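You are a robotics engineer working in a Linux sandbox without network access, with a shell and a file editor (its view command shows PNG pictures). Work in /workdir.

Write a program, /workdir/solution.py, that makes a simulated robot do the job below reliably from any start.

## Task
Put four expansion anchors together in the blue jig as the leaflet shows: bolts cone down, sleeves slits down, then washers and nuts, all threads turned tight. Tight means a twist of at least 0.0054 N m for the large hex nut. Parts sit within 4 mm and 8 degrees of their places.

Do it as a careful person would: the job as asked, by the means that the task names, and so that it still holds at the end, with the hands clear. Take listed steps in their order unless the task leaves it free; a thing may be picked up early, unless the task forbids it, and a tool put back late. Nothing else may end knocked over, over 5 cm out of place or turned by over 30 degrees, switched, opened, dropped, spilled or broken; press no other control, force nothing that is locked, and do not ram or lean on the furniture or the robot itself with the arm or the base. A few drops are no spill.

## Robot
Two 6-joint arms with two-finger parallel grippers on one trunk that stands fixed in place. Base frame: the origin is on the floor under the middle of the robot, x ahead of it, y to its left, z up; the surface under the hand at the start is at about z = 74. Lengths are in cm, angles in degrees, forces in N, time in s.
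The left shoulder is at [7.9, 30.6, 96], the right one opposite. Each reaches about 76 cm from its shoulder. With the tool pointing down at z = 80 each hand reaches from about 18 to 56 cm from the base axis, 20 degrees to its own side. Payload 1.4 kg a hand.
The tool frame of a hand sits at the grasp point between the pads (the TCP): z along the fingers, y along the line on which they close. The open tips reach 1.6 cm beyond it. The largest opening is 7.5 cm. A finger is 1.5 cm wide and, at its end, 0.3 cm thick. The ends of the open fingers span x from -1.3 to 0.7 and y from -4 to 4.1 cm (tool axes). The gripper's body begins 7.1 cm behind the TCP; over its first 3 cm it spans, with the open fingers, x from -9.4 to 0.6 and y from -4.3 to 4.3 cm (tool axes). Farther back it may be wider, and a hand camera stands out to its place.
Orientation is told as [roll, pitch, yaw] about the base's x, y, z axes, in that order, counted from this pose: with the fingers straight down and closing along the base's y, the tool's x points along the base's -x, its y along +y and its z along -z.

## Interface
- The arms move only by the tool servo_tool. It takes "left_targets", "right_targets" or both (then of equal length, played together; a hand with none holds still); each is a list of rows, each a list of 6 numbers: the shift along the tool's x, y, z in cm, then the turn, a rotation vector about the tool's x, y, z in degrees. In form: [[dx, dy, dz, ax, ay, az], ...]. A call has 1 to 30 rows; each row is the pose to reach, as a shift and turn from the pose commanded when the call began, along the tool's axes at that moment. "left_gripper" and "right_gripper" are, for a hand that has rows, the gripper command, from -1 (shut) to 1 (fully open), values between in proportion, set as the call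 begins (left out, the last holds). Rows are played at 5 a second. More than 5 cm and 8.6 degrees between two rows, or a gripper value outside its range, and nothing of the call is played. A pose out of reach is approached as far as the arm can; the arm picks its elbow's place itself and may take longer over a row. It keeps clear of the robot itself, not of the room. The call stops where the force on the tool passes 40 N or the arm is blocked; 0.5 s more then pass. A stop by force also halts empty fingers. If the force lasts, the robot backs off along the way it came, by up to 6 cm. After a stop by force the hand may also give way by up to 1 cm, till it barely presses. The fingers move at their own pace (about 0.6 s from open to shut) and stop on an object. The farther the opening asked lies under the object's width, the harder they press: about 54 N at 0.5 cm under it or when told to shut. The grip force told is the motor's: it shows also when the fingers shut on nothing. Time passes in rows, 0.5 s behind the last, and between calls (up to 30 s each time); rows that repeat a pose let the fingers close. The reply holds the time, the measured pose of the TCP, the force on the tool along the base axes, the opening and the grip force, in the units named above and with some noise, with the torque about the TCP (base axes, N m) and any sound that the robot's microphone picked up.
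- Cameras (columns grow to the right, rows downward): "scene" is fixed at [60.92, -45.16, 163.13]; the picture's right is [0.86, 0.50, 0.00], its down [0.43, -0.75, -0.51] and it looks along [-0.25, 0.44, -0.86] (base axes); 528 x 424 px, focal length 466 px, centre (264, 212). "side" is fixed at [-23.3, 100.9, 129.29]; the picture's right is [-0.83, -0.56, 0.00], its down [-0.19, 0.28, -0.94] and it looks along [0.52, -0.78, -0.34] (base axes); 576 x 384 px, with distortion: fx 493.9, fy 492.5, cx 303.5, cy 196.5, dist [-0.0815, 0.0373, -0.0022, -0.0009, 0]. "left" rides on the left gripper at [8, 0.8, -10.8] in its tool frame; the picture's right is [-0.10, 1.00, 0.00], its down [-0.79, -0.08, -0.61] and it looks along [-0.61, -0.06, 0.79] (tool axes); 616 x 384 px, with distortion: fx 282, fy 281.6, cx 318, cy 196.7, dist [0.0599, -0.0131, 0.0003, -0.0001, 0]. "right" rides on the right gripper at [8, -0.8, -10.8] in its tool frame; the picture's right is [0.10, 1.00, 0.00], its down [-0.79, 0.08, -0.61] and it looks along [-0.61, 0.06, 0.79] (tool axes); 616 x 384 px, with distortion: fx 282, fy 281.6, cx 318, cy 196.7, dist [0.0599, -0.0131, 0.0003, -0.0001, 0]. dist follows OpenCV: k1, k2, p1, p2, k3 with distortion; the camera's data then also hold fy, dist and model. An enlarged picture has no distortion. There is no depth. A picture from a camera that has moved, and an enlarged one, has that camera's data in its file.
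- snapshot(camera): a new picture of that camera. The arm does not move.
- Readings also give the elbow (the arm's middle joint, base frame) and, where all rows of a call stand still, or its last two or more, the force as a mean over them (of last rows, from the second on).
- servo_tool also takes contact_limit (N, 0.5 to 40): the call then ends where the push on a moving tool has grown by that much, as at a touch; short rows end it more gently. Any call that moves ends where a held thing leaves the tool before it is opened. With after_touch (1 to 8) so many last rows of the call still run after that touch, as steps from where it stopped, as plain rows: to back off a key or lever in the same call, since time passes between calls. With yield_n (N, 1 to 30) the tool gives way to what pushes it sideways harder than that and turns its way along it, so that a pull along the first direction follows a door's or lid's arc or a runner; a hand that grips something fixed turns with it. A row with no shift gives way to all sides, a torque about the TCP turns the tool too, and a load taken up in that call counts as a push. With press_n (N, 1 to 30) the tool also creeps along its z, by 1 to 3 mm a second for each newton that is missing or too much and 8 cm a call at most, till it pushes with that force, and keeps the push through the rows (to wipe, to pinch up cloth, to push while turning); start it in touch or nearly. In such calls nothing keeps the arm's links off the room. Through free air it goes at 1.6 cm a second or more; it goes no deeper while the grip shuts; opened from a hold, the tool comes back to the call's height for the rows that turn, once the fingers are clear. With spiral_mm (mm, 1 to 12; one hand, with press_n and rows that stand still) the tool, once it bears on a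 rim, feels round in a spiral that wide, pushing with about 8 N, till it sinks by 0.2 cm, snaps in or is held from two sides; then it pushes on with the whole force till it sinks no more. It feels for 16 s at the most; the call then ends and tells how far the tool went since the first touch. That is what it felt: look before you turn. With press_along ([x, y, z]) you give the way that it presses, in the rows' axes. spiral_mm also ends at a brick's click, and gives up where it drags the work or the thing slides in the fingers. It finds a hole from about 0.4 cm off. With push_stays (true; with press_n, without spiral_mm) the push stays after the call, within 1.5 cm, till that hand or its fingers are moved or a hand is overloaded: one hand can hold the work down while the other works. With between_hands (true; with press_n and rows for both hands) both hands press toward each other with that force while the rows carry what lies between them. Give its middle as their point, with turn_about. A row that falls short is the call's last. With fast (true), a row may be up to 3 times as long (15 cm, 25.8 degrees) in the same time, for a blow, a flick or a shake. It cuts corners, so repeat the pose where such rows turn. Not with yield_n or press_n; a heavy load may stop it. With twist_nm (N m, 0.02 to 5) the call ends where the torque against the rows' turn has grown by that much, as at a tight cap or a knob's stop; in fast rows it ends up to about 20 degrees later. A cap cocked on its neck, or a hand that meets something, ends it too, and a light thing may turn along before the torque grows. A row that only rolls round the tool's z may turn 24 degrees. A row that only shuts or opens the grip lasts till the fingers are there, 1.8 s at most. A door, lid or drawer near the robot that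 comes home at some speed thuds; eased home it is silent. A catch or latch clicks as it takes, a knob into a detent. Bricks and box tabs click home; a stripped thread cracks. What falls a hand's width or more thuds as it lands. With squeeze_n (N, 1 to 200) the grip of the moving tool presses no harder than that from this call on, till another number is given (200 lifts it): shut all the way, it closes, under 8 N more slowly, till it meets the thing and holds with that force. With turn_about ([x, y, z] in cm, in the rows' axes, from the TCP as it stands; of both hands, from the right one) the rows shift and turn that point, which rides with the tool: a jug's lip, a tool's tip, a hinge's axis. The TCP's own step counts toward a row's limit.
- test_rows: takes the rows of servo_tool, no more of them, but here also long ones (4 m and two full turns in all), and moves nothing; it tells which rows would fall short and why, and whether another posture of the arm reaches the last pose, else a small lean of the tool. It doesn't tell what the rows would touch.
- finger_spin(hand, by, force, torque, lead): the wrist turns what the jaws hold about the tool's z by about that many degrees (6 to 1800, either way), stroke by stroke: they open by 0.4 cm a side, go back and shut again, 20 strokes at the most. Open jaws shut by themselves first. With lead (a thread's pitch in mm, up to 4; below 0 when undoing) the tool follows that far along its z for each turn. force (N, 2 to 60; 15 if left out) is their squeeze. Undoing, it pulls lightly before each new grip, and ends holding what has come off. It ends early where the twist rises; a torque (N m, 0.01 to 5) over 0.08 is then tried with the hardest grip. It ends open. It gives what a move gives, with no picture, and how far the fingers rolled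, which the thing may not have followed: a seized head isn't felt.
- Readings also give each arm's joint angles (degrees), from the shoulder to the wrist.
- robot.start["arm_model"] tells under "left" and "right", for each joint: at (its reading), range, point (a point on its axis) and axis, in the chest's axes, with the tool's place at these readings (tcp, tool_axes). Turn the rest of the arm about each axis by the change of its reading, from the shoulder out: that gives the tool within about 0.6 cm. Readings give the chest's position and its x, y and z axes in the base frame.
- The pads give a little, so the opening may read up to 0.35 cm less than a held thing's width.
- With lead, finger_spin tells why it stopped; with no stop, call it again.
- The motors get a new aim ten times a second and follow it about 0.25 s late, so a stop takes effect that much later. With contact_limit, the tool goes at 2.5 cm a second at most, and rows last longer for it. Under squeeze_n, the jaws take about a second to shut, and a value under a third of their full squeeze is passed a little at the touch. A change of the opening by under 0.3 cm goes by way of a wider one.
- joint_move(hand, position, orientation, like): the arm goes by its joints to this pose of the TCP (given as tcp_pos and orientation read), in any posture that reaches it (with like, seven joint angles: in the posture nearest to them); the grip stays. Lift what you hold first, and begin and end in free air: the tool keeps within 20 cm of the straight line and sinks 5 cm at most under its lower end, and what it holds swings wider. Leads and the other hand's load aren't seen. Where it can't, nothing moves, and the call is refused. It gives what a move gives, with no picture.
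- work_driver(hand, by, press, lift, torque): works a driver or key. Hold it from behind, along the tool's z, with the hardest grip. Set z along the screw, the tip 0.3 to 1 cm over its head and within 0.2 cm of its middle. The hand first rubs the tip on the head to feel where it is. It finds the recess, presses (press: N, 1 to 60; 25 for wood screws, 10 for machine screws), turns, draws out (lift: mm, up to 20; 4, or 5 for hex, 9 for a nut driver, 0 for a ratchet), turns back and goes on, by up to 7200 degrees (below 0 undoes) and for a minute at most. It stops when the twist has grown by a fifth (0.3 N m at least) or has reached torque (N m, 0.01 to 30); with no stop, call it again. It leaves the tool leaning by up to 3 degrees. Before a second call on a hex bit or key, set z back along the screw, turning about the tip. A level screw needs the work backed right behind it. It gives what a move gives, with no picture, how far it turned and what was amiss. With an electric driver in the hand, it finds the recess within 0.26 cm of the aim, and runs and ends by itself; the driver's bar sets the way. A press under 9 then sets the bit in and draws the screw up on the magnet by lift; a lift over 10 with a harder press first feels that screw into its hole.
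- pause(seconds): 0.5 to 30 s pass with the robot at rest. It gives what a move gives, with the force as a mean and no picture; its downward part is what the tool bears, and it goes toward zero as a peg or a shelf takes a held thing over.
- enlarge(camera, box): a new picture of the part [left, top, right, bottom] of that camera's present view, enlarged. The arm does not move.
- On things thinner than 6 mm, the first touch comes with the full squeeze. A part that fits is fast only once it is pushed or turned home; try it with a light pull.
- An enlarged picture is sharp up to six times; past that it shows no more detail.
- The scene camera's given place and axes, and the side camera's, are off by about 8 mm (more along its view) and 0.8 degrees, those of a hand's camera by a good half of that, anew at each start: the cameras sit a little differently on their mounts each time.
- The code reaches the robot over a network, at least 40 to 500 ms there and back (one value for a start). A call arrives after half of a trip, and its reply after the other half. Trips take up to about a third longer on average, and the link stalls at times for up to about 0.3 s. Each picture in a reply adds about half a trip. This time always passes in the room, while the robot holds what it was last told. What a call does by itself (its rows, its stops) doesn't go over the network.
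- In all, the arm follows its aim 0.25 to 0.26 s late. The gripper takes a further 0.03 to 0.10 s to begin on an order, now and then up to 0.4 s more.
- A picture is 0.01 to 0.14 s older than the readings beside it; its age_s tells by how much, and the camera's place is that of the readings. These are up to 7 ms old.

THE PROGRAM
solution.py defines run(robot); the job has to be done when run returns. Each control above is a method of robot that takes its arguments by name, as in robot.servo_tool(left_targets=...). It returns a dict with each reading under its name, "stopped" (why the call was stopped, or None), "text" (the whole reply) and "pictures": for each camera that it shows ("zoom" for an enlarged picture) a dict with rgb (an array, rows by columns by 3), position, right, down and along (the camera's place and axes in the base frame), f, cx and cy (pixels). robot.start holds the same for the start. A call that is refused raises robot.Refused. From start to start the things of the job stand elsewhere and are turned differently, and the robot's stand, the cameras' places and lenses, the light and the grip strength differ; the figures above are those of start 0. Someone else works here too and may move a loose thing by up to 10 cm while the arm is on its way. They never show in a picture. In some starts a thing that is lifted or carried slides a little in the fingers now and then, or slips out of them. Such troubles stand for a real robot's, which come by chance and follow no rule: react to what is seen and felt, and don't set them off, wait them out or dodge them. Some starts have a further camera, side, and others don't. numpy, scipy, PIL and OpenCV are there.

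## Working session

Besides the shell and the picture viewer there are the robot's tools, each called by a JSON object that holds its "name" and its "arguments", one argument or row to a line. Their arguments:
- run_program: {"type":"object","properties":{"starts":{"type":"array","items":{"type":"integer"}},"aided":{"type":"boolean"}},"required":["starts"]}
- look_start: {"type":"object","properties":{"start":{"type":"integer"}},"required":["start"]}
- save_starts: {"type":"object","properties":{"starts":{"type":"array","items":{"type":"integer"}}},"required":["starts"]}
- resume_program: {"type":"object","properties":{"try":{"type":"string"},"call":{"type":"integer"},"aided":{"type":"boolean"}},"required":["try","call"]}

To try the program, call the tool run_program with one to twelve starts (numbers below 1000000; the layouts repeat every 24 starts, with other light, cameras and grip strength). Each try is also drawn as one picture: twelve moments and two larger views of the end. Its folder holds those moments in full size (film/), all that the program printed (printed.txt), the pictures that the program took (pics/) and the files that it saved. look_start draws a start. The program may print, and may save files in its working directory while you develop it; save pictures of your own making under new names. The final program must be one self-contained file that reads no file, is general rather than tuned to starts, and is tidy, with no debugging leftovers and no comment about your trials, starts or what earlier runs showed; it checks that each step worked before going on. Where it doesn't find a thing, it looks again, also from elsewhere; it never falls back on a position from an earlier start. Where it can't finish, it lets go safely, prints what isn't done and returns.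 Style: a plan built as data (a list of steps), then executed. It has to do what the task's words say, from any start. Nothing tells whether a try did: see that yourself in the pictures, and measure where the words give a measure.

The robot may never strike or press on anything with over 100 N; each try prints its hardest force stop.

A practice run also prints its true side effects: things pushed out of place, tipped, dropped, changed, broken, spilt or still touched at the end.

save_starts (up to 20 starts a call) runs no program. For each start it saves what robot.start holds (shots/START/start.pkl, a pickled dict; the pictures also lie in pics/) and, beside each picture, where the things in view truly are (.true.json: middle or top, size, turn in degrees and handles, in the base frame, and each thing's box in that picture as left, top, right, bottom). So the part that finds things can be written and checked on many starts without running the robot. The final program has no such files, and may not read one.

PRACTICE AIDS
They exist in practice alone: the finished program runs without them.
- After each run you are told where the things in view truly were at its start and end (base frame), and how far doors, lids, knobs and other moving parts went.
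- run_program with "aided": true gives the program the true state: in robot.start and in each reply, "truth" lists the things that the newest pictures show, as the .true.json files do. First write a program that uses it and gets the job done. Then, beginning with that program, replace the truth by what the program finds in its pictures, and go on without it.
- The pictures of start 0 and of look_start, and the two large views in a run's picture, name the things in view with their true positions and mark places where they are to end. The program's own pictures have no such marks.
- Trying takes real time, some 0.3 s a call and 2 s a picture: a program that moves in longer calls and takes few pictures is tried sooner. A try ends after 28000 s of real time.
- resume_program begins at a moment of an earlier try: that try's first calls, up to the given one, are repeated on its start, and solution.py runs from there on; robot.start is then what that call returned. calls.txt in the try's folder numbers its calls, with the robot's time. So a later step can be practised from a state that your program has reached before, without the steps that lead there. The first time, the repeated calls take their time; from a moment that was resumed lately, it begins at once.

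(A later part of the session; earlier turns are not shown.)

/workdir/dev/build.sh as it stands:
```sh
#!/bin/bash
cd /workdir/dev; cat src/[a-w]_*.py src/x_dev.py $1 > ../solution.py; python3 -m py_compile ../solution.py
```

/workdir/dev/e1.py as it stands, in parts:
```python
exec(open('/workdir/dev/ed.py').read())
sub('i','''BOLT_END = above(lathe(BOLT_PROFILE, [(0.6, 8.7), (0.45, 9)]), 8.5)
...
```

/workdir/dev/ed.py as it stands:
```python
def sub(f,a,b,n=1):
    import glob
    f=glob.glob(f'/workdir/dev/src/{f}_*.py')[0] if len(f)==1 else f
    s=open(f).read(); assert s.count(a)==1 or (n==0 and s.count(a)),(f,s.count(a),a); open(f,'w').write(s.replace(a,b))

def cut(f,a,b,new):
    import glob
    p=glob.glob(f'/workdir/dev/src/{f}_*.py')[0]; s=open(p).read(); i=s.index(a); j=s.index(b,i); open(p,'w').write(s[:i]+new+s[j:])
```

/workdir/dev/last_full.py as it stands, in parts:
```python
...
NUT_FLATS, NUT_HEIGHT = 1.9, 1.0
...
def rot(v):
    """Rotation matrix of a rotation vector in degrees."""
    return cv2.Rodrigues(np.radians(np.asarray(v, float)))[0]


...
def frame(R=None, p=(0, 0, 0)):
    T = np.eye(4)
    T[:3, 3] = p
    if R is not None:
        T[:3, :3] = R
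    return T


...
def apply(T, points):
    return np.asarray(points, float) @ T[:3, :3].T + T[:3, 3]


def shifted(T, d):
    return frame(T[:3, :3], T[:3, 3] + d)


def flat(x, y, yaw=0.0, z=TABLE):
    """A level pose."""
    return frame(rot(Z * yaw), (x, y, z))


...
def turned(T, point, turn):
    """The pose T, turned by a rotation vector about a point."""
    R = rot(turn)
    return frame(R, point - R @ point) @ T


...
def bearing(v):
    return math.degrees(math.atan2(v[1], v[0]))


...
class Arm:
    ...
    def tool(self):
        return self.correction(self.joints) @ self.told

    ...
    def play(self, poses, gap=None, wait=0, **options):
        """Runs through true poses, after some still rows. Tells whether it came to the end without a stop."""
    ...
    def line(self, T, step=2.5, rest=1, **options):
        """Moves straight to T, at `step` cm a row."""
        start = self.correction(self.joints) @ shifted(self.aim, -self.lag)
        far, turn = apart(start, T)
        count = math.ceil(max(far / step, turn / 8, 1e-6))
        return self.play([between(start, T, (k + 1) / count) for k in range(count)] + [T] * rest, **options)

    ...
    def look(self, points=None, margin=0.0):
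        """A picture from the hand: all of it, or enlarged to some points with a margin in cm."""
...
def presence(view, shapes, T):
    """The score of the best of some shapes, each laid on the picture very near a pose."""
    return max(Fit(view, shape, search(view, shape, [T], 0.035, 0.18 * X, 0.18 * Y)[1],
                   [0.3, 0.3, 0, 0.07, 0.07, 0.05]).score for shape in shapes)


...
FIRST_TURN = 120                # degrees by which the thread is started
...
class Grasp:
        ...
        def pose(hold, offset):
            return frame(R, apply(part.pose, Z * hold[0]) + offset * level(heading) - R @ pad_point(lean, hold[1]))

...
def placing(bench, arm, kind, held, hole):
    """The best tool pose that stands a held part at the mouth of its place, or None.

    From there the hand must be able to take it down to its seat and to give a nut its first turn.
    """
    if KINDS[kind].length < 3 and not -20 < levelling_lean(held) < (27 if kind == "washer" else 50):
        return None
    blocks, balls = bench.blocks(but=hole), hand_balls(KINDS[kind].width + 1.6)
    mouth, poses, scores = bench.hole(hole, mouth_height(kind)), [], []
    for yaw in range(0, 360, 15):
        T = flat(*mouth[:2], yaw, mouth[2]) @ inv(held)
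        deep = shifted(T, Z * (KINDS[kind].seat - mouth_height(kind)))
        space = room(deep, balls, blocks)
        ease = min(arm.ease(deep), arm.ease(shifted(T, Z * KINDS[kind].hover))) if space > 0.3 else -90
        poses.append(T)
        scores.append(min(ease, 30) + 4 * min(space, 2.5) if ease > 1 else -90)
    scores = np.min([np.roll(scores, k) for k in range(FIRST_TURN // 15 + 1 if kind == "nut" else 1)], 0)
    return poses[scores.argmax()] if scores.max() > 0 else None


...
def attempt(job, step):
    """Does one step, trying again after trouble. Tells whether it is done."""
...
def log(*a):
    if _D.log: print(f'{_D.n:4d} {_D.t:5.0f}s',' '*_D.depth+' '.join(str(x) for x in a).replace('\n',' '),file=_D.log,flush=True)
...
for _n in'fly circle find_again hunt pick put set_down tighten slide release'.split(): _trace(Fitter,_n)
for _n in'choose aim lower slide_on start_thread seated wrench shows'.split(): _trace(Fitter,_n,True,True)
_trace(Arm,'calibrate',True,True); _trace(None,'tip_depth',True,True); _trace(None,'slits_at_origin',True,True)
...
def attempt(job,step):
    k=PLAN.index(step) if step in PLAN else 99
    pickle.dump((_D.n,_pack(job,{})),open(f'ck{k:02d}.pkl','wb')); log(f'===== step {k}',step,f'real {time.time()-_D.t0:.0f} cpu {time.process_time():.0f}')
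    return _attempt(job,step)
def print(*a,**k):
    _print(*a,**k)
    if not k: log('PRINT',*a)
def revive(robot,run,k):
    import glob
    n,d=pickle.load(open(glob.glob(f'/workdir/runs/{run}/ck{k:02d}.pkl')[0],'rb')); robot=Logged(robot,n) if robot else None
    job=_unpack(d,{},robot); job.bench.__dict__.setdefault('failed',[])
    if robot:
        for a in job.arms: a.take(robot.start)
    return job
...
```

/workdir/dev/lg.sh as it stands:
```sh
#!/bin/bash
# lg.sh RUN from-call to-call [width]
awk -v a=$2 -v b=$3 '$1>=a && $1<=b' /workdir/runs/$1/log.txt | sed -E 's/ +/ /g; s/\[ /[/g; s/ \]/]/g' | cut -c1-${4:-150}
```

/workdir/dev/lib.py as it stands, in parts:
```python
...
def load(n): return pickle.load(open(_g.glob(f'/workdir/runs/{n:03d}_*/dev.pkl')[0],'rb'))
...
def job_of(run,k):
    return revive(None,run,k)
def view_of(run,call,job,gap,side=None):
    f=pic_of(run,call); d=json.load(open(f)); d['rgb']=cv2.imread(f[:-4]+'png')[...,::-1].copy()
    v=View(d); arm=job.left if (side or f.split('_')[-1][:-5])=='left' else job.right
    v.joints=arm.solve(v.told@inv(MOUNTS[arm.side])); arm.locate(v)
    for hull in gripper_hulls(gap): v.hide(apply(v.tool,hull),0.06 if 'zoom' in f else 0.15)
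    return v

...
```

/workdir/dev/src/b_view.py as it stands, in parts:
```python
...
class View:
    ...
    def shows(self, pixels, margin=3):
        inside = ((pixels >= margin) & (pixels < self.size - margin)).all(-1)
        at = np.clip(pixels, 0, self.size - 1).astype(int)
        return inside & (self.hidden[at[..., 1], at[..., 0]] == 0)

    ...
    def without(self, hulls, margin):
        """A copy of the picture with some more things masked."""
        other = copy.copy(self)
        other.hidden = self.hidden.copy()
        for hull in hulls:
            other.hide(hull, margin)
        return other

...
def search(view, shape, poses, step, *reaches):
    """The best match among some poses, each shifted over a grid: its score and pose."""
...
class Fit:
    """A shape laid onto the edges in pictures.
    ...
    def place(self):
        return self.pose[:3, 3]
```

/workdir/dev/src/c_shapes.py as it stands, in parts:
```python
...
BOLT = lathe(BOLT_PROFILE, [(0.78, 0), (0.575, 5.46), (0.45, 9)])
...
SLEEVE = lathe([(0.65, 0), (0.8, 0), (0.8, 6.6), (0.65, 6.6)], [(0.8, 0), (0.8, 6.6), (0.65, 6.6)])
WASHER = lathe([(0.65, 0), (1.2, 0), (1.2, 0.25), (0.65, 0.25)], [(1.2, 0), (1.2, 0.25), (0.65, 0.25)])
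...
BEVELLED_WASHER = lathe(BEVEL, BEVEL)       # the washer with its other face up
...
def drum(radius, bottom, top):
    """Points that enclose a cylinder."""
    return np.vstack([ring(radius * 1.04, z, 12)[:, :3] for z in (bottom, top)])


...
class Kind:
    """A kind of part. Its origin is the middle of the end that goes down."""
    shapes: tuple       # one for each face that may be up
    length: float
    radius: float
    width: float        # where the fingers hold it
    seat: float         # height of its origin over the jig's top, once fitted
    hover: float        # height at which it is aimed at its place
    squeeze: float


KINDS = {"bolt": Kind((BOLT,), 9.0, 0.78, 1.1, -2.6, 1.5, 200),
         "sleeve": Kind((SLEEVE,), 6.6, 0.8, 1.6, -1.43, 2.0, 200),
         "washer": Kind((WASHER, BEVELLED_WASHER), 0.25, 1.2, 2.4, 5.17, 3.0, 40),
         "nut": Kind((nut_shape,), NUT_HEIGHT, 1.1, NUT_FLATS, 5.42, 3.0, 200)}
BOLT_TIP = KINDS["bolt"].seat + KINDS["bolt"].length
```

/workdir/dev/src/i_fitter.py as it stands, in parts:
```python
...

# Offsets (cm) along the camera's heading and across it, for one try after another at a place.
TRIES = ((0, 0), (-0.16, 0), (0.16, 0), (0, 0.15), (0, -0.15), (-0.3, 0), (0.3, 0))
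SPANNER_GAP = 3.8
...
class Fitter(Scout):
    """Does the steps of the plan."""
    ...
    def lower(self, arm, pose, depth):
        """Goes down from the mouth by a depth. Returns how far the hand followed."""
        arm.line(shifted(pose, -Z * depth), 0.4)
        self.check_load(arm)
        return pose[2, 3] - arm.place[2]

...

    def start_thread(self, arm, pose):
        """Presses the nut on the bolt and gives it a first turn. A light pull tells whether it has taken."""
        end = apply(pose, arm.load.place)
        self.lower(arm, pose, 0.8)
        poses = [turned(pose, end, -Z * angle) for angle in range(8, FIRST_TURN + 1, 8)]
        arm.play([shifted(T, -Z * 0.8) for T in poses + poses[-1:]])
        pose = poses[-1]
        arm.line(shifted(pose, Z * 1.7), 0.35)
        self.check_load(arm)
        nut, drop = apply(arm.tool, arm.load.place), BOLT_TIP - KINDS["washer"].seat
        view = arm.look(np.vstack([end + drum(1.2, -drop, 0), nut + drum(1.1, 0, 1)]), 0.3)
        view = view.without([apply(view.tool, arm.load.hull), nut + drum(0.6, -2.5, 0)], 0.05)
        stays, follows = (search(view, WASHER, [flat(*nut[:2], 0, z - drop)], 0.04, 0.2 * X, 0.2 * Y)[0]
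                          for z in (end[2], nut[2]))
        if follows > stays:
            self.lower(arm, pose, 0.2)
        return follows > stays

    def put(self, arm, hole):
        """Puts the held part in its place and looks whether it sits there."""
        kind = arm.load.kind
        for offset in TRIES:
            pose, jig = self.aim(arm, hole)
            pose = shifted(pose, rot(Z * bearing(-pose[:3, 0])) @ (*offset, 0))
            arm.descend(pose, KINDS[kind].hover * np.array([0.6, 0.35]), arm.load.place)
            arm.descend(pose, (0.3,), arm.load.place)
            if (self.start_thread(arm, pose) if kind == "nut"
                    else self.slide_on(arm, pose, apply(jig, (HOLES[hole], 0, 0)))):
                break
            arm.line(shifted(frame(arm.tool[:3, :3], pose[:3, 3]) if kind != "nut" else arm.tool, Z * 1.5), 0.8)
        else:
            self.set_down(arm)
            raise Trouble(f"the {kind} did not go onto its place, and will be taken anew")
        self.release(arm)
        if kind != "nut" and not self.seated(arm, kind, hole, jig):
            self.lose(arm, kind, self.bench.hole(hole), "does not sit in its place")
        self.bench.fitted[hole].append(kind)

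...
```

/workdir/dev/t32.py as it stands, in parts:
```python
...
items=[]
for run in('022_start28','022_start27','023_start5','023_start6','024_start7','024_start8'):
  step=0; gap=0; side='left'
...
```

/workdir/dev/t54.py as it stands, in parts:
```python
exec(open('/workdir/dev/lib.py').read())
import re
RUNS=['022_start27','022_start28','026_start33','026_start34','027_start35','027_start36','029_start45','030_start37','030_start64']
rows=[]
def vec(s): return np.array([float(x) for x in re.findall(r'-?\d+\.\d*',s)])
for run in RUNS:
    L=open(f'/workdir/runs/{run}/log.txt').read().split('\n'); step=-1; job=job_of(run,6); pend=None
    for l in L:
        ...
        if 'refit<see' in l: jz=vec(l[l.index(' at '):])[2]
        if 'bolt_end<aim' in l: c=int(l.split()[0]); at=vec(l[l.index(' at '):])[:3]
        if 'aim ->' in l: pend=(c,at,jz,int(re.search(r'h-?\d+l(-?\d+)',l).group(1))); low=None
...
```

```bash
cd /workdir; cat > dev/t55.py <<'E'
exec(open('/workdir/dev/lib.py').read())
import re
RUNS=['022_start27','022_start28','023_start5','023_start6','026_start33','026_start34','027_start35','027_start36','029_start45','030_start37','030_start64']
def vec(s): return np.array([float(x) for x in re.findall(r'-?\d+\.\d*',s)])
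ims=[];tags=[]
for run in RUNS:
    L=open(f'/workdir/runs/{run}/log.txt').read().split('\n'); job=job_of(run,4); ss=[]
    for l in L:
        if ' put ' in l and '<' not in l: side=l.split()[3]
        if ' felt ' in l: at=vec(l[l.index(' at '):])
        if 'bolt_end<aim' in l: end=vec(l[l.index(' at '):])[:3]+9*Z
        if ' search ' in l: ss.append(float(l.split()[3])); c=int(l.split()[0])
        if 'start_thread ->' in l:
            v=view_of(run,c,job,1.8,side); nut=apply(v.tool,at); drop=BOLT_TIP-KINDS['washer'].seat
            v=v.without([nut+drum(1.1,0,1),nut+drum(.6,-2.5,0)],.05)
            out=f'{run[-2:]} {c} {ss} nut-end {nut-end}'; ss=[]
            best=None
            for p,r in((end,.6),(nut,.25)):
                s,T=search(v,WASHER,[flat(*p[:2],0,p[2]-drop)],.04,r*X,r*Y)
                f=max((Fit(v,sh,T,[1,1,0,.3,.3,.5]) for sh in KINDS['washer'].shapes),key=lambda f:f.score)
                out+=f' | {s:.2f} {f.score:.2f} n{f.count} {f.place-nut+drop*Z}'
            print(out)
E
python3 dev/t55.py
```

```text
27 385 [0.09, 0.28] nut-end [ 0.33 -0.45  1.24] | 0.12 0.30 n88 [ 0.02  0.58 -1.18] | 0.30 0.96 n49 [ 0.01 -0.12  0.03]
27 462 [0.09, 0.33] nut-end [ 0.51 -0.16  1.21] | 0.10 0.14 n56 [-0.59  0.17 -1.18] | 0.33 0.94 n48 [-0.07  0.01  0.09]
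27 529 [0.1, 0.29] nut-end [-0.15  0.1   0.99] | 0.14 0.32 n62 [-0.11 -0.49 -0.89] | 0.29 0.96 n28 [0.03 0.03 0.02]
27 593 [0.13, 0.29] nut-end [-0.34  0.15  1.02] | 0.14 0.35 n69 [ 0.09 -0.05 -0.84] | 0.31 0.90 n31 [-0.12  0.03 -0.01]
28 439 [0.08, 0.23] nut-end [ 0.01 -0.26  1.16] | 0.19 0.75 n20 [ 0.5   0.43 -1.15] | 0.24 0.93 n28 [0.   0.02 0.09]
28 523 [0.09, 0.23] nut-end [ 0.13 -0.18  1.01] | 0.21 0.82 n28 [ 0.37  0.27 -0.81] | 0.24 0.93 n27 [ 0.02 -0.02  0.11]
28 587 [0.09, 0.19] nut-end [ 0.2  -0.27  0.91] | 0.20 0.88 n16 [ 0.4   0.38 -0.8 ] | 0.21 0.88 n17 [ 0.11  0.1  -0.06]
28 653 [0.08, 0.25] nut-end [-0.15  0.15  1.14] | 0.11 0.33 n51 [-0.49 -0.57 -1.07] | 0.25 0.73 n22 [-0.22  0.01 -0.07]
t5 303 [0.09, 0.26] nut-end [ 0.05 -0.26  1.12] | 0.23 0.74 n27 [ 0.47  0.41 -1.  ] | 0.26 0.85 n20 [ 0.25  0.19 -0.29]
t6 346 [0.17, 0.25] nut-end [-0.08 -0.09  0.87] | 0.23 0.95 n19 [ 0.31 -0.25 -0.66] | 0.26 0.96 n24 [-0.02 -0.02  0.08]
33 395 [0.08, 0.2] nut-end [-0.01 -0.1   1.19] | 0.19 0.73 n26 [ 0.53  0.44 -1.1 ] | 0.22 0.96 n23 [ 0.08  0.11 -0.02]
33 479 [0.09, 0.22] nut-end [ 0.05 -0.08  1.04] | 0.21 0.79 n19 [ 0.45  0.35 -1.04] | 0.22 0.87 n15 [0.09 0.08 0.  ]
33 546 [0.12, 0.25] nut-end [-0.02 -0.    0.99] | 0.22 0.83 n24 [-0.41 -0.2  -0.88] | 0.24 0.88 n24 [-0.03 -0.01 -0.01]
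33 612 [0.1, 0.26] nut-end [-0.12  0.07  1.12] | 0.22 0.91 n22 [-0.39 -0.27 -0.95] | 0.27 0.86 n21 [-0.   -0.08 -0.05]
34 426 [0.09, 0.21] nut-end [-0.11 -0.11  1.05] | 0.20 0.81 n16 [ 0.52  0.35 -1.06] | 0.21 0.91 n22 [0.08 0.01 0.08]
34 510 [0.1, 0.21] nut-end [ 0.01 -0.11  0.95] | 0.20 1.00 n17 [ 0.29  0.38 -0.8 ] | 0.22 0.92 n24 [-0.02  0.09  0.02]
34 576 [0.11, 0.2] nut-end [ 0.07 -0.24  0.75] | 0.21 0.89 n18 [ 0.36  0.31 -0.65] | 0.21 0.91 n23 [ 0.13  0.1  -0.04]
35 428 [0.09, 0.23] nut-end [-0.23 -0.07  1.01] | 0.21 0.74 n19 [ 0.28 -0.38 -0.87] | 0.24 0.80 n20 [ 0.05 -0.07 -0.1 ]
35 494 [0.1, 0.19] nut-end [-0.18 -0.15  0.96] | 0.18 0.87 n15 [ 0.44 -0.42 -0.96] | 0.20 0.88 n16 [ 0.04 -0.09  0.01]
35 561 [0.1, 0.28] nut-end [-0.18  0.07  1.04] | 0.17 0.86 n22 [-0.36 -0.01 -0.52] | 0.28 0.90 n20 [-0.21  0.02 -0.2 ]
35 628 [0.11, 0.27] nut-end [-0.09  0.07  1.01] | 0.22 0.75 n20 [-0.43 -0.13 -0.79] | 0.27 0.93 n29 [-0.03  0.09  0.08]
36 364 [0.09, 0.26] nut-end [-0.13 -0.1   1.24] | 0.22 0.73 n22 [ 0.35 -0.47 -1.18] | 0.27 0.94 n31 [0.05 0.02 0.06]
36 432 [0.09, 0.27] nut-end [0.06 0.04 1.14] | 0.23 0.74 n27 [-0.12 -0.45 -1.1 ] | 0.28 0.92 n24 [-0.03 -0.05 -0.06]
36 500 [0.09, 0.23] nut-end [-0.11  0.02  0.87] | 0.19 0.86 n21 [-0.52 -0.13 -0.8 ] | 0.24 0.83 n24 [-0.1   0.06  0.06]
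36 566 [0.09, 0.25] nut-end [-0.11  0.02  1.01] | 0.22 0.77 n22 [-0.45 -0.29 -1.01] | 0.25 0.96 n27 [-0.04  0.07  0.06]
45 392 [0.09, 0.33] nut-end [-0.06 -0.16  1.29] | 0.13 0.47 n68 [ 0.52  0.51 -1.4 ] | 0.33 0.81 n42 [-0.01 -0.06  0.06]
45 476 [0.12, 0.25] nut-end [ 0.06 -0.02  1.11] | 0.21 0.87 n23 [ 0.46  0.23 -1.08] | 0.25 0.89 n19 [ 0.09 -0.01 -0.05]
45 545 [0.08, 0.23] nut-end [-0.14  0.09  1.19] | 0.14 0.84 n19 [-0.54 -0.15 -0.95] | 0.24 0.88 n16 [-0.12  0.04  0.18]
45 611 [0.07, 0.27] nut-end [-0.09  0.12  1.14] | 0.13 0.38 n48 [-0.3  -0.73 -1.07] | 0.27 0.97 n34 [0.03 0.06 0.05]
37 457 [0.1, 0.24] nut-end [-0.08  0.02  1.04] | 0.21 0.69 n29 [ 0.18 -0.35 -0.84] | 0.24 0.86 n28 [-0.03  0.01  0.06]
37 524 [0.09, 0.23] nut-end [-0.2   0.1   1.17] | 0.13 0.89 n18 [-0.51 -0.25 -0.94] | 0.24 0.73 n22 [-0.12 -0.08 -0.06]
37 590 [0.08, 0.26] nut-end [-0.2   0.09  0.96] | 0.20 0.83 n23 [-0.44 -0.19 -0.89] | 0.27 0.86 n21 [-0.22 -0.08 -0.28]
37 659 [0.1, 0.28] nut-end [ 0.11 -0.35  0.94] | 0.13 0.44 n61 [ 0.5   0.56 -0.89] | 0.30 0.87 n38 [0.12 0.04 0.04]
64 403 [0.09, 0.28] nut-end [ 0.1  -0.01  1.22] | 0.12 0.42 n60 [ 0.48  0.44 -1.11] | 0.29 0.83 n41 [ 0.06  0.06 -0.01]
64 472 [0.08, 0.27] nut-end [ 0.39 -0.07  1.33] | 0.09 0.17 n53 [-0.29  0.17 -1.31] | 0.28 0.96 n45 [ 0.08 -0.    0.06]
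64 541 [0.09, 0.12] nut-end [-0.02 -0.2   1.05] | 0.14 0.48 n63 [ 0.68  0.01 -1.  ] | 0.13 0.31 n52 [-0.04  0.05  0.01]
64 617 [0.09, 0.29] nut-end [ 0.27 -0.02  0.89] | 0.13 0.27 n44 [-0.07  0.32 -0.93] | 0.29 0.97 n40 [0.04 0.03 0.04]
```

```bash
cd /workdir; python3 - <<'E'
s=open('dev/t55.py').read()
i=s.index("            best=None"); j=s.index("            print(out)")
s=s[:i]+"""            for dz in (0,-1.05,1.05):
                T=flat(*nut[:2],0,nut[2]-drop+dz); fs=[Fit(v,sh,search(v,sh,[T],.035,.22*X,.22*Y)[1],[.3,.3,0,.07,.07,.05]) for sh in KINDS['washer'].shapes]
                out+=f" | {presence(v,KINDS['washer'].shapes,T):.2f} "+' '.join(f'{f.score:.2f}/{f.count}' for f in fs)
"""+s[j:]
open('dev/t56.py','w').write(s)
E
python3 dev/t56.py | sed 's/nut-end[^|]*//'
```

```text
27 385 [0.09, 0.28] | 0.94 0.82/33 0.92/49 | 0.28 0.20/41 0.22/54 | 0.11 0.11/9 0.00/11
27 462 [0.09, 0.33] | 0.90 0.74/31 0.90/48 | 0.32 0.24/41 0.29/59 | 0.17 0.18/11 0.17/12
27 529 [0.1, 0.29] | 0.93 0.93/28 0.93/42 | 0.21 0.12/41 0.19/59 | 0.67 0.60/5 0.50/6
27 593 [0.13, 0.29] | 0.90 0.90/31 0.84/44 | 0.31 0.33/48 0.22/74 | 0.56 0.50/8 0.64/11
28 439 [0.08, 0.23] | 0.93 0.74/19 0.93/27 | 0.20 0.32/31 0.19/53 | 0.75 0.00/0 0.00/0
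28 523 [0.09, 0.23] | 0.93 0.89/19 0.89/27 | 0.17 0.26/31 0.42/40 | 0.60 0.43/7 0.60/5
28 587 [0.09, 0.19] | 0.88 0.94/17 0.87/23 | 0.17 0.17/35 0.19/58 | 0.75 0.67/12 0.75/4
28 653 [0.08, 0.25] | 0.94 0.68/22 0.94/32 | 0.12 0.10/41 0.17/70 | 0.80 0.80/5 0.80/5
t5 303 [0.09, 0.26] | 0.90 0.85/20 0.78/27 | 0.21 0.16/32 0.32/44 | 0.38 0.38/16 0.48/23
t6 346 [0.17, 0.25] | 0.96 0.95/19 0.96/25 | 0.25 0.44/27 0.52/33 | 0.00 0.00/0 0.00/0
33 395 [0.08, 0.2] | 0.96 0.88/16 0.96/23 | 0.18 0.22/36 0.17/53 | 0.75 0.58/12 0.75/4
33 479 [0.09, 0.22] | 0.87 0.88/16 0.87/23 | 0.21 0.44/25 0.48/31 | 1.00 0.80/5 1.00/4
33 546 [0.12, 0.25] | 0.88 0.75/16 0.88/24 | 0.14 0.21/33 0.34/38 | 1.00 1.00/4 1.00/4
33 612 [0.1, 0.26] | 0.86 0.86/22 0.86/29 | 0.33 0.45/29 0.46/37 | 0.83 0.50/4 0.83/6
34 426 [0.09, 0.21] | 0.93 0.93/14 0.91/22 | 0.21 0.14/37 0.12/50 | 0.50 0.75/12 0.50/4
34 510 [0.1, 0.21] | 0.89 0.89/19 0.71/24 | 0.17 0.41/27 0.16/49 | 0.75 0.00/0 0.75/4
34 576 [0.11, 0.2] | 0.94 0.94/17 0.56/25 | 0.16 0.32/38 0.25/61 | 0.58 0.77/13 0.50/10
35 428 [0.09, 0.23] | 0.89 0.79/19 0.89/27 | 0.15 0.18/33 0.33/42 | 0.80 0.75/4 0.75/4
35 494 [0.1, 0.19] | 0.88 0.88/16 0.86/21 | 0.24 0.13/38 0.24/58 | 0.75 0.00/0 0.50/4
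35 561 [0.1, 0.28] | 0.87 0.86/21 0.87/30 | 0.20 0.14/35 0.19/53 | 0.57 0.61/18 0.57/7
35 628 [0.11, 0.27] | 0.89 0.81/21 0.89/28 | 0.15 0.43/30 0.37/46 | 0.75 0.00/0 0.00/0
36 364 [0.09, 0.26] | 0.90 0.86/22 0.94/31 | 0.18 0.45/29 0.53/38 | 0.67 0.63/19 0.42/12
36 432 [0.09, 0.27] | 0.97 1.00/28 0.97/37 | 0.64 0.58/31 0.49/43 | 0.67 0.38/8 0.40/5
36 500 [0.09, 0.23] | 0.83 0.64/14 0.83/23 | 0.19 0.11/35 0.20/54 | 0.00 0.00/0 0.00/0
36 566 [0.09, 0.25] | 0.96 0.78/18 0.96/27 | 0.13 0.13/38 0.17/63 | 0.75 0.75/4 0.50/4
45 392 [0.09, 0.33] | 0.86 0.72/29 0.86/43 | 0.28 0.26/46 0.28/69 | 0.25 0.08/12 0.22/9
45 476 [0.12, 0.25] | 0.89 0.89/19 0.87/30 | 0.47 0.47/32 0.49/41 | 0.67 0.83/6 0.50/6
45 545 [0.08, 0.23] | 0.88 0.82/17 0.88/25 | 0.12 0.11/38 0.12/58 | 0.00 0.00/0 0.00/0
45 611 [0.07, 0.27] | 1.00 0.65/23 1.00/34 | 0.19 0.21/39 0.19/58 | 0.67 0.00/0 0.40/5
37 457 [0.1, 0.24] | 0.86 0.82/17 0.86/28 | 0.26 0.34/29 0.26/39 | 0.60 0.60/5 0.50/8
37 524 [0.09, 0.23] | 0.91 0.71/14 0.91/23 | 0.08 0.06/34 0.11/57 | 0.00 0.00/0 0.00/0
37 590 [0.08, 0.26] | 0.90 0.90/21 0.86/29 | 0.18 0.26/35 0.31/42 | 1.00 0.60/5 0.60/5
37 659 [0.1, 0.28] | 0.82 0.61/28 0.82/38 | 0.20 0.21/43 0.20/69 | 0.31 0.13/15 0.33/12
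64 403 [0.09, 0.28] | 0.80 0.69/29 0.80/41 | 0.16 0.09/44 0.18/73 | 0.12 0.00/13 0.18/17
64 472 [0.08, 0.27] | 0.93 0.80/30 0.93/43 | 0.11 0.07/41 0.10/59 | 0.10 0.10/10 0.18/11
64 541 [0.09, 0.12] | 0.27 0.28/36 0.26/53 | 0.21 0.16/38 0.21/57 | 0.12 0.12/8 0.12/8
64 617 [0.09, 0.29] | 0.97 0.96/28 0.97/40 | 0.22 0.19/43 0.21/66 | 0.29 0.29/7 0.29/7
```

```bash
cd /workdir; cat > dev/e2.py <<'E'
exec(open('/workdir/dev/ed.py').read())
cut('i','''    def start_thread(self, arm, pose):''','''    def put(self''','''    def on_thread(self, arm):
        """Whether the washer shows right under the held nut, as it does when that is on its bolt."""
        nut, drop = apply(arm.tool, arm.load.place), BOLT_TIP - KINDS["washer"].seat
        view = arm.look(nut + drum(1.2, -drop - 1.0, 1), 0.3)
        view = view.without([apply(view.tool, arm.load.hull), nut + drum(0.6, -2.5, 0)], 0.05)
        return presence(view, KINDS["washer"].shapes, flat(*nut[:2], 0, nut[2] - drop)) > 0.68

    def start_thread(self, arm, pose):
        """Presses the nut on the bolt and gives it a first turn. The anchor must then follow a light pull.

        If it does not, the nut is turned back, in case it has caught after all.
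        """
        poses = [turned(pose, apply(pose, arm.load.place), -Z * angle) for angle in range(0, FIRST_TURN + 1, 8)]
        self.lower(arm, pose, 0.8)
        arm.play([shifted(T, -Z * 0.8) for T in poses[1:] + poses[-1:]])
        taken = self.on_thread(arm)
        if taken:
            self.lower(arm, poses[-1], -1.7)
            taken = self.on_thread(arm)
        self.lower(arm, poses[-1], 0.2)
        if not taken:
            arm.play([shifted(T, Z * 0.5) for T in poses[::-1] + poses[:1]])
        return taken

''')
sub('i','''            arm.line(shifted(frame(arm.tool[:3, :3], pose[:3, 3]) if kind != "nut" else arm.tool, Z * 1.5), 0.8)
''','''            arm.line(shifted(pose, Z * 1.5), 0.8)
''')
sub('g','''< (27 if kind == "washer" else 50):''','''< 27:''')
sub('x',"'choose aim lower slide_on start_thread seated wrench shows'","'choose aim lower slide_on start_thread on_thread seated wrench shows'")
E
python3 dev/e2.py; grep -n "frame(arm.tool\[:3, :3\]" dev/src/*.py; bash dev/lg.sh 030_start37 125 215 170 | grep -v "line<descend"
```

```text
 125 266s . line<take_up 4 to [44.31 40.72 79.83] off [-0.48 -0.01 -0.75] 0.9deg F [-0.9 0. -2.5] g1.02 
 125 266s put left 0
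 125 266s fly left [31.13 -11.81 84.27]h45l-51 None
 127 272s fit#53 refit<see 1.00 n55 at [30.36 -2.14 77.57] yaw 91 tilt 0.1 s0.23
 128 272s fit#54 held_fit<feel 0.94 n94 at [30.98 -11.64 78.51] yaw -105 tilt 0.6 s0.35
 128 272s felt True shift [-0.13 0.01 -0.18] turn [-0.07 0.6 -0.09] at [-4.01 0.01 3.57]
 128 272s aim -> ([30.71 -11.9 82.96]h45l-50, [30.36 -2.14 77.57]h-89l0)
 132 278s . line<lower 5 to [30.71 -11.9 81.96] off [0.08 -0.18 1.] 0.1deg F [-1. 0.9 1.6] g1.02 
 132 278s lower -> -0.00
 133 280s . work_down<slide_on 10 to [30.89 -11.9 82.46] off [-0.03 -0.35 0.54] 0.3deg F [-0.3 -0.7 1.] g1.02 
 134 282s . line<lower 3 to [30.71 -11.9 81.96] off [0.18 -0.42 1.01] 0.2deg F [0.3 0.1 1.9] g1.02 
 134 282s lower -> -0.01
 135 284s . work_down<slide_on 10 to [31.01 -11.9 82.46] off [-0.01 -0.39 0.52] 0.3deg F [-0.6 0.9 -0.2] g1.02 
 136 285s . line<lower 3 to [30.71 -11.9 81.96] off [0.19 -0.47 1.] 0.8deg F [1. 0.4 1.4] g1.02 
 136 285s lower -> -0.00
 137 288s . work_down<slide_on 10 to [31.16 -11.9 82.46] off [-0.1 -0.53 0.49] 0.4deg F [-1. -0.5 0.2] g1.02 
 138 289s . line<lower 3 to [30.71 -11.9 81.96] off [0.06 -0.63 1.02] 1.4deg F [0.6 0.1 2.7] g1.02 
 138 289s lower -> -0.02
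 138 289s slide_on -> False
 139 291s . line<put 5 to [30.71 -11.9 84.46] off [-0.11 -0.24 -0.42] 0.9deg F [0.2 -0.3 -1.3] g1.02 
 139 291s fly left [30.71 -11.9 84.27]h45l-50 None
 141 293s fit#55 refit<see 1.00 n37 at [30.33 -2.12 77.51] yaw 91 tilt 0.1 s0.22
 142 293s fit#56 held_fit<feel 0.93 n98 at [30.49 -11.95 78.69] yaw -105 tilt 0.5 s0.42
 142 293s felt True shift [0.03 -0.01 -0.03] turn [0.09 0.03 0.11] at [-3.98 -0. 3.54]
 142 293s aim -> ([30.68 -11.89 82.84]h45l-50, [30.33 -2.12 77.51]h-89l0)
 146 298s . line<lower 5 to [30.57 -12. 81.84] off [0.02 0.03 0.01] 0.5deg F [-1.3 0.4 -0.5] g1.02 
 146 298s lower -> 0.99
 147 300s . line<lower 6 to [30.68 -11.89 80.24] off [-0. -0.07 0.21] 0.4deg F [-1.3 0.1 0.] g1.02 
 147 300s lower -> 2.39
 147 300s slide_on -> True
 147 300s release left
 148 302s grip 2.5 -> 2.54 at [30.72 -12.04 80.49] lag [0.07 -0.13 0.22]
 149 304s . line<release 8 to [30.72 -12.04 88.24] off [0.08 -0.23 -0.2] 0.4deg F [1. -0.6 0.4] g2.54 
 150 304s fit#57 bolt_end<seated 0.95 n60 at [30.41 -12.13 74.92] yaw 91 tilt 0.1 s0.43
 150 304s seated -> True
 150 304s ===== step 3 ('fit', 'bolt', 1) real 412 cpu 67
 150 304s pick bolt@[48.71 41.71 76.05] 1
 150 304s choose -> grasp(left [48.74 40.74 76.48]h92l40 gap 2.7 cost 0.5)
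 150 304s fly left [48.74 40.74 82.4]h92l40 2.70
 152 310s fit#58 best_fit<examine 0.69 n114 at [48.68 46.33 76.31] yaw 3 tilt 90.9 s0.46
 152 310s fit#59 best_fit<examine 0.40 n103 at [49.01 37.83 76.11] yaw 2 tilt 90.4 s0.38
 152 310s choose -> grasp(left [48.83 40.87 76.67]h92l40 gap 2.7 cost 0.2)
 155 314s fit#60 best_fit<examine 0.82 n98 at [48.59 46.43 76.35] yaw 3 tilt 90.8 s0.51
 155 314s fit#61 best_fit<examine 0.56 n93 at [48.92 37.79 76.35] yaw 3 tilt 89.6 s0.33
 159 319s grip 0.0 -> 1.02 at [48.8 40.98 76.62] lag [-0.08 0.14 -0.21]
 160 321s . line<take_up 4 to [48.75 40.96 79.71] off [-0.34 -0.02 -0.81] 0.6deg F [1. -0.9 -0.9] g1.02 
 160 321s put left 1
 160 321s fly left [30.69 -5.14 84.4]h45l-51 None
 162 326s fit#62 refit<see 1.00 n70 at [30.22 -2.27 77.63] yaw 91 tilt 0.3 s0.28
 163 326s fit#63 held_fit<feel 0.98 n92 at [30.57 -5.24 78.56] yaw -105 tilt 0.9 s0.41
 163 326s felt True shift [-0.09 -0. -0.22] turn [0.01 0.21 0.01] at [-4.1 -0. 3.56]
 163 326s aim -> ([30.39 -5.46 83.08]h45l-51, [30.22 -2.27 77.63]h-89l0)
 167 332s . line<lower 5 to [30.39 -5.46 82.08] off [-0.03 -0.01 -0.01] 0.9deg F [-0.1 0. -1.1] g1.02 
 167 332s lower -> 1.01
 168 333s . line<lower 5 to [30.39 -5.46 80.48] off [-0.07 0. 0.09] 0.8deg F [-0.7 -0.4 -0.9] g1.02 
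 168 333s lower -> 2.51
 168 333s slide_on -> True
 168 333s release left
 169 335s grip 2.5 -> 2.53 at [30.31 -5.52 80.6] lag [-0.14 -0.08 0.24]
 170 337s . line<release 8 to [30.31 -5.52 88.27] off [-0.1 -0.03 -0.14] 0.2deg F [-0.2 0.1 0.1] g2.53 
 171 337s fit#64 bolt_end<seated 0.98 n60 at [30.2 -5.51 75.05] yaw 91 tilt 0.3 s0.47
 171 337s seated -> True
 171 337s ===== step 4 ('fit', 'bolt', 2) real 456 cpu 70
 171 337s pick bolt@[53.2 41.95 76.05] 2
 171 337s choose -> grasp(left [53.23 40.98 76.48]h92l40 gap 2.7 cost 0.5)
 171 337s fly left [53.23 40.98 82.4]h92l40 2.70
 173 344s fit#65 best_fit<examine 0.79 n114 at [52.91 46.42 76.16] yaw 3 tilt 90.7 s0.49
 173 344s fit#66 best_fit<examine 0.43 n110 at [53.33 37.78 76.07] yaw 8 tilt 90.0 s0.40
 173 344s choose -> grasp(left [53.06 40.95 76.54]h92l40 gap 2.7 cost 0.2)
 176 347s fit#67 best_fit<examine 0.83 n102 at [52.89 46.48 76.22] yaw 3 tilt 90.8 s0.49
 176 347s fit#68 best_fit<examine 0.49 n93 at [52.98 37.98 76.11] yaw 4 tilt 90.2 s0.36
 180 353s grip 0.0 -> 1.07 at [53.02 41.04 76.54] lag [-0.12 0.19 -0.23]
 181 354s . line<take_up 4 to [53.03 41.01 79.59] off [-0.37 0.02 -0.96] 0.7deg F [0. 0.4 -1.] g1.07 
 181 354s put left 2
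 181 354s fly left [30.34 1.36 84.36]h60l-51 None
 183 359s fit#69 refit<see 1.00 n92 at [30.35 -2.55 77.88] yaw 91 tilt 0.4 s0.35
 184 359s fit#70 held_fit<feel 0.96 n93 at [30.34 1.37 78.56] yaw -90 tilt 0.4 s0.41
 184 359s felt True shift [-0.08 -0. -0.02] turn [0.03 0.57 0.03] at [-4.07 -0. 3.73]
 185 361s . line<aim 2 to [30.41 0.97 84.88] off [-0.1 0.31 -0.56] 0.9deg F [0.6 0.8 -0.7] g1.07 
 185 361s aim -> ([30.41 0.97 83.38]h60l-50, [30.35 -2.55 77.88]h-89l0)
 189 365s . line<lower 5 to [30.41 0.97 82.38] off [0.02 -0.03 1.02] 0.7deg F [-0.5 3.1 3.7] g1.07 
 189 365s lower -> -0.02
 190 368s . work_down<slide_on 10 to [30.59 0.97 82.9] off [-0.12 -0.04 0.51] 1.0deg F [0.9 1.7 1.9] g1.07 
 191 369s . line<lower 3 to [30.41 0.97 82.38] off [0.05 -0.03 1.] 0.9deg F [-0.2 3. 3.5] g1.07 
 191 369s lower -> -0.00
 192 372s . work_down<slide_on 10 to [30.71 0.97 82.88] off [-0.25 0.01 0.48] 1.0deg F [0.4 1.7 1.] g1.07 
 193 373s . line<lower 3 to [30.41 0.97 82.38] off [0.07 -0.01 0.97] 1.0deg F [0.7 3.3 3.4] g1.07 
 193 373s lower -> 0.03
 194 376s . work_down<slide_on 10 to [30.86 0.97 82.85] off [-0.33 0.01 0.42] 1.2deg F [-0.4 1.7 1.7] g1.07 
 195 377s . line<lower 3 to [30.41 0.97 82.38] off [0.09 0.05 0.87] 1.3deg F [0.1 4.7 4.1] g1.07 
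 195 377s lower -> 0.13
 195 377s slide_on -> False
 196 379s . line<put 5 to [30.41 0.97 84.88] off [-0.05 -0.13 -0.39] 0.3deg F [0.4 -0.1 -1.4] g1.07 
 196 379s fly left [30.41 0.97 84.42]h60l-50 None
 198 381s fit#71 refit<see 1.00 n90 at [30.41 -2.46 77.85] yaw 91 tilt 0.4 s0.36
 199 381s fit#72 held_fit<feel 0.92 n101 at [30.44 0.87 78.74] yaw -90 tilt 0.9 s0.45
 199 381s felt True shift [-0.01 0. -0.01] turn [-0.01 -0.1 -0.01] at [-4.08 -0. 3.72]
 199 381s aim -> ([30.47 1.06 83.35]h60l-50, [30.41 -2.46 77.85]h-89l0)
 203 386s . line<lower 5 to [30.39 0.92 82.35] off [0.08 -0.01 1.01] 0.8deg F [-0.8 3.6 4.5] g1.07 
 203 386s lower -> -0.01
 204 388s . work_down<slide_on 10 to [30.57 0.92 82.85] off [-0.09 0.03 0.49] 0.8deg F [0.4 0.8 1.4] g1.07 
 205 390s . line<lower 3 to [30.39 0.92 82.35] off [0.09 -0. 0.96] 0.8deg F [-0.6 5.3 5.4] g1.07 
 205 390s lower -> 0.04
 206 392s . work_down<slide_on 10 to [30.69 0.92 82.8] off [-0.19 0.01 0.54] 1.1deg F [0. 1.9 0.9] g1.07 
 207 394s . line<lower 3 to [30.39 0.92 82.35] off [0.1 0.05 0.97] 1.1deg F [0.5 3.9 4.8] g1.07 
 207 394s lower -> 0.03
 208 396s . work_down<slide_on 10 to [30.84 0.92 82.81] off [-0.3 0.1 0.48] 1.3deg F [-0.9 1.9 1.3] g1.07 
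 209 397s . line<lower 3 to [30.39 0.92 82.35] off [0.14 0.09 0.92] 1.6deg F [1.6 4.9 5.7] g1.07 
 209 397s lower -> 0.08
 209 397s slide_on -> False
 210 399s . line<put 5 to [30.39 0.92 84.85] off [-0.16 -0.03 -0.33] 0.4deg F [0.3 -0.6 -1.3] g1.07 
 210 399s fly left [30.47 1.06 84.42]h60l-50 None
 212 401s fit#73 refit<see 1.00 n84 at [30.45 -2.38 77.83] yaw 91 tilt 0.4 s0.34
 213 401s fit#74 held_fit<feel 0.91 n101 at [30.34 0.96 78.72] yaw -90 tilt 0.6 s0.46
 213 401s felt True shift [0. -0. -0.01] turn [0.01 -0.06 0.01] at [-4.08 -0. 3.71]
 213 401s aim -> ([30.5 1.13 83.31]h60l-50, [30.45 -2.38 77.83]h-89l0)
```

```bash
cd /workdir; cat > dev/e3.py <<'E'
exec(open('/workdir/dev/ed.py').read())
sub('i','''            pose = shifted(pose, rot(Z * bearing(-pose[:3, 0])) @ (*offset, 0))
''','''            pose = shifted(pose, rot(Z * bearing(-pose[:3, 0])) @ (*offset, 0) * KINDS[kind].play)
''')
sub('i','''# Offsets (cm) along the camera's heading and across it, for one try after another at a place.
TRIES = ((0, 0), (-0.16, 0), (0.16, 0), (0, 0.15), (0, -0.15), (-0.3, 0), (0.3, 0))''','''# Offsets along the camera's heading and across it, for one try after another at a place.
TRIES = ((0, 0), (-1, 0), (1, 0), (0, 1), (0, -1), (-2, 0), (2, 0))''')
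cut('c','''    hover: float ''','''BOLT_TIP =''','''    hover: float        # height at which it is aimed at its place
    play: float         # how far its aim is shifted from one try to the next
    squeeze: float


KINDS = {"bolt": Kind((BOLT,), 9.0, 0.78, 1.1, -2.6, 1.5, 0.25, 200),
         "sleeve": Kind((SLEEVE,), 6.6, 0.8, 1.6, -1.43, 2.0, 0.155, 200),
         "washer": Kind((WASHER, BEVELLED_WASHER), 0.25, 1.2, 2.4, 5.17, 3.0, 0.155, 40),
         "nut": Kind((nut_shape,), NUT_HEIGHT, 1.1, NUT_FLATS, 5.42, 3.0, 0.155, 200)}
''')
E
python3 dev/e3.py; grep -n "=====" runs/023_start5/log.txt runs/023_start6/log.txt | cut -c1-110; ls runs/023_start5/*.pkl
```

```text
runs/023_start5/log.txt:1:   0     0s ===== step 0 ('survey',) real 0 cpu 1
runs/023_start5/log.txt:83:  71   169s ===== step 1 ('fetch_jig',) real 246 cpu 37
runs/023_start5/log.txt:120: 102   248s ===== step 2 ('fit', 'bolt', 1) real 358 cpu 50
runs/023_start5/log.txt:183: 144   343s ===== step 3 ('fit', 'sleeve', 1) real 491 cpu 61
runs/023_start5/log.txt:285: 218   467s ===== step 4 ('fit', 'washer', 1) real 712 cpu 81
runs/023_start5/log.txt:351: 262   542s ===== step 5 ('fit', 'nut', 1) real 841 cpu 96
runs/023_start5/log.txt:412: 306   640s ===== step 6 ('tighten', 1) real 1010 cpu 117
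runs/023_start5/log.txt:475: 352   789s ===== step 99 ('withdraw',) real 1242 cpu 124
runs/023_start6/log.txt:1:   0     0s ===== step 0 ('survey',) real 0 cpu 1
runs/023_start6/log.txt:71:  54   122s ===== step 1 ('fetch_jig',) real 194 cpu 32
runs/023_start6/log.txt:132: 103   225s ===== step 2 ('fit', 'bolt', 1) real 345 cpu 51
runs/023_start6/log.txt:195: 143   305s ===== step 3 ('fit', 'sleeve', 1) real 458 cpu 62
runs/023_start6/log.txt:340: 261   473s ===== step 4 ('fit', 'washer', 1) real 779 cpu 101
runs/023_start6/log.txt:409: 309   543s ===== step 5 ('fit', 'nut', 1) real 904 cpu 116
runs/023_start6/log.txt:468: 349   609s ===== step 6 ('tighten', 1) real 1016 cpu 126
runs/023_start6/log.txt:531: 395   753s ===== step 99 ('withdraw',) real 1252 cpu 133
runs/023_start5/ck00.pkl
runs/023_start5/ck01.pkl
runs/023_start5/ck02.pkl
runs/023_start5/ck03.pkl
runs/023_start5/ck04.pkl
runs/023_start5/ck05.pkl
runs/023_start5/ck06.pkl
runs/023_start5/ck99.pkl
```

```bash
cd /workdir; cat > dev/part.py <<'E'
TRIES=((-4,0),(4,0),(0,0),(0,0),(0,0),(-1,0),(1,0))
def run(robot):
    job=revive(robot,'023_start5',5)
    real=Fitter.on_thread; st=Fitter.start_thread; S={'try':0,'n':0}
    def start_thread(s,arm,pose):
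        S['try']+=1; S['n']=0; r=st(s,arm,pose)
        if not r:
            arm.line(shifted(pose,Z*1.5),.8); print('after turning back, still on:',real(s,arm))
        return r
    def on_thread(s,arm):
        r=real(s,arm); S['n']+=1; print('try',S['try'],'look',S['n'],r)
        return r and (S['try'],S['n']) not in((3,2),(4,1))
    Fitter.on_thread=on_thread; Fitter.start_thread=start_thread
    attempt(job,('fit','nut',1)); print('shows',job.shows(job.right,'nut',1))
E
bash dev/build.sh part.py
```

```text
(no output)
```

{"name": "resume_program", "arguments": {
  "try": "023_start5",
  "call": 262
}}

```text
start 5: the program ran to its end; ended at 952 s after 255 calls; force stops 0; side effects: m12 nut is still touched; picture: runs/031_start5/film.png
truly, at the start (base frame, cm): blue anchor jig middle [32.3, 21.4, 75.7], turned -75.0 degrees; large cone bolt middle [39.4, 50.6, 76.0], turned -2.0 degrees; long slit sleeve middle [52.3, -1.1, 77.7], turned -90.0 degrees; large washer middle [46.3, -1.1, 75.4], turned -90.0 degrees; large cone bolt middle [43.9, 50.5, 76.0], turned 178.0 degrees; long slit sleeve middle [52.3, -5.7, 77.7], turned -70.0 degrees; large washer middle [46.3, -5.7, 75.4], turned -90.0 degrees; large cone bolt middle [48.2, 50.3, 76.0], turned -2.0 degrees; long slit sleeve middle [52.3, -10.3, 77.7], turned -50.0 degrees; large washer middle [46.3, -10.3, 75.4], turned -90.0 degrees; large cone bolt middle [52.6, 50.2, 76.0], turned -2.0 degrees; long slit sleeve middle [52.3, -14.9, 77.7], turned -30.0 degrees; large washer middle [46.3, -14.9, 75.4], turned -90.0 degrees; large hex nut middle [47.9, 15.1, 74.5], turned -48.0 degrees; large hex nut middle [39.2, -19.6, 74.5], turned -90.0 degrees; large hex nut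 middle [49.0, 19.7, 74.5], turned 169.0 degrees
truly, at the end (base frame, cm): blue anchor jig middle [28.1, -2.2, 75.7], turned -88.0 degrees; large cone bolt middle [39.3, 50.6, 76.0], turned -2.0 degrees; long slit sleeve middle [52.4, -1.1, 77.7], turned -90.0 degrees; large washer middle [46.3, -1.0, 75.4], turned -90.0 degrees; large cone bolt middle [43.7, 50.5, 76.0], turned -2.0 degrees; long slit sleeve middle [52.3, -5.7, 77.7], turned -70.0 degrees; large washer middle [46.3, -5.6, 75.4], turned -90.0 degrees; large cone bolt middle [48.1, 50.3, 76.0], turned -2.0 degrees; long slit sleeve middle [32.0, -25.0, 74.9], turned 102.0 degrees; large washer middle [46.3, -10.2, 75.4], turned -90.0 degrees; large cone bolt middle [32.0, -25.0, 74.9], turned -81.0 degrees; long slit sleeve middle [43.0, -1.5, 75.2], turned -137.0 degrees; large washer middle [35.5, -24.3, 75.1], turned -77.0 degrees; large hex nut middle [47.9, 15.1, 74.5], turned -48.0 degrees; large hex nut middle [36.8, -24.0, 75.1], turned -73.0 degrees; large hex nut middle [49.0, 19.7, 74.5], turned 169.0 degrees
try 1 look 1 False
after turning back, still on: False
try 2 look 1 False
after turning back, still on: False
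try 3 look 1 True
try 3 look 2 True
after turning back, still on: True
fit nut 1: the nut could not be lined up with its place
fit nut 1: the nut could not be lined up with its place
fit nut 1: the nut did not stay where it was put down
fit nut 1: the nut is no longer where it was
fit nut 1: the nut could not be lined up with its place
fit nut 1: the nut could not be lined up with its place
fit nut 1: the nut could not be lined up with its place
fit nut 1: the nut could not be lined up with its place
shows False
```

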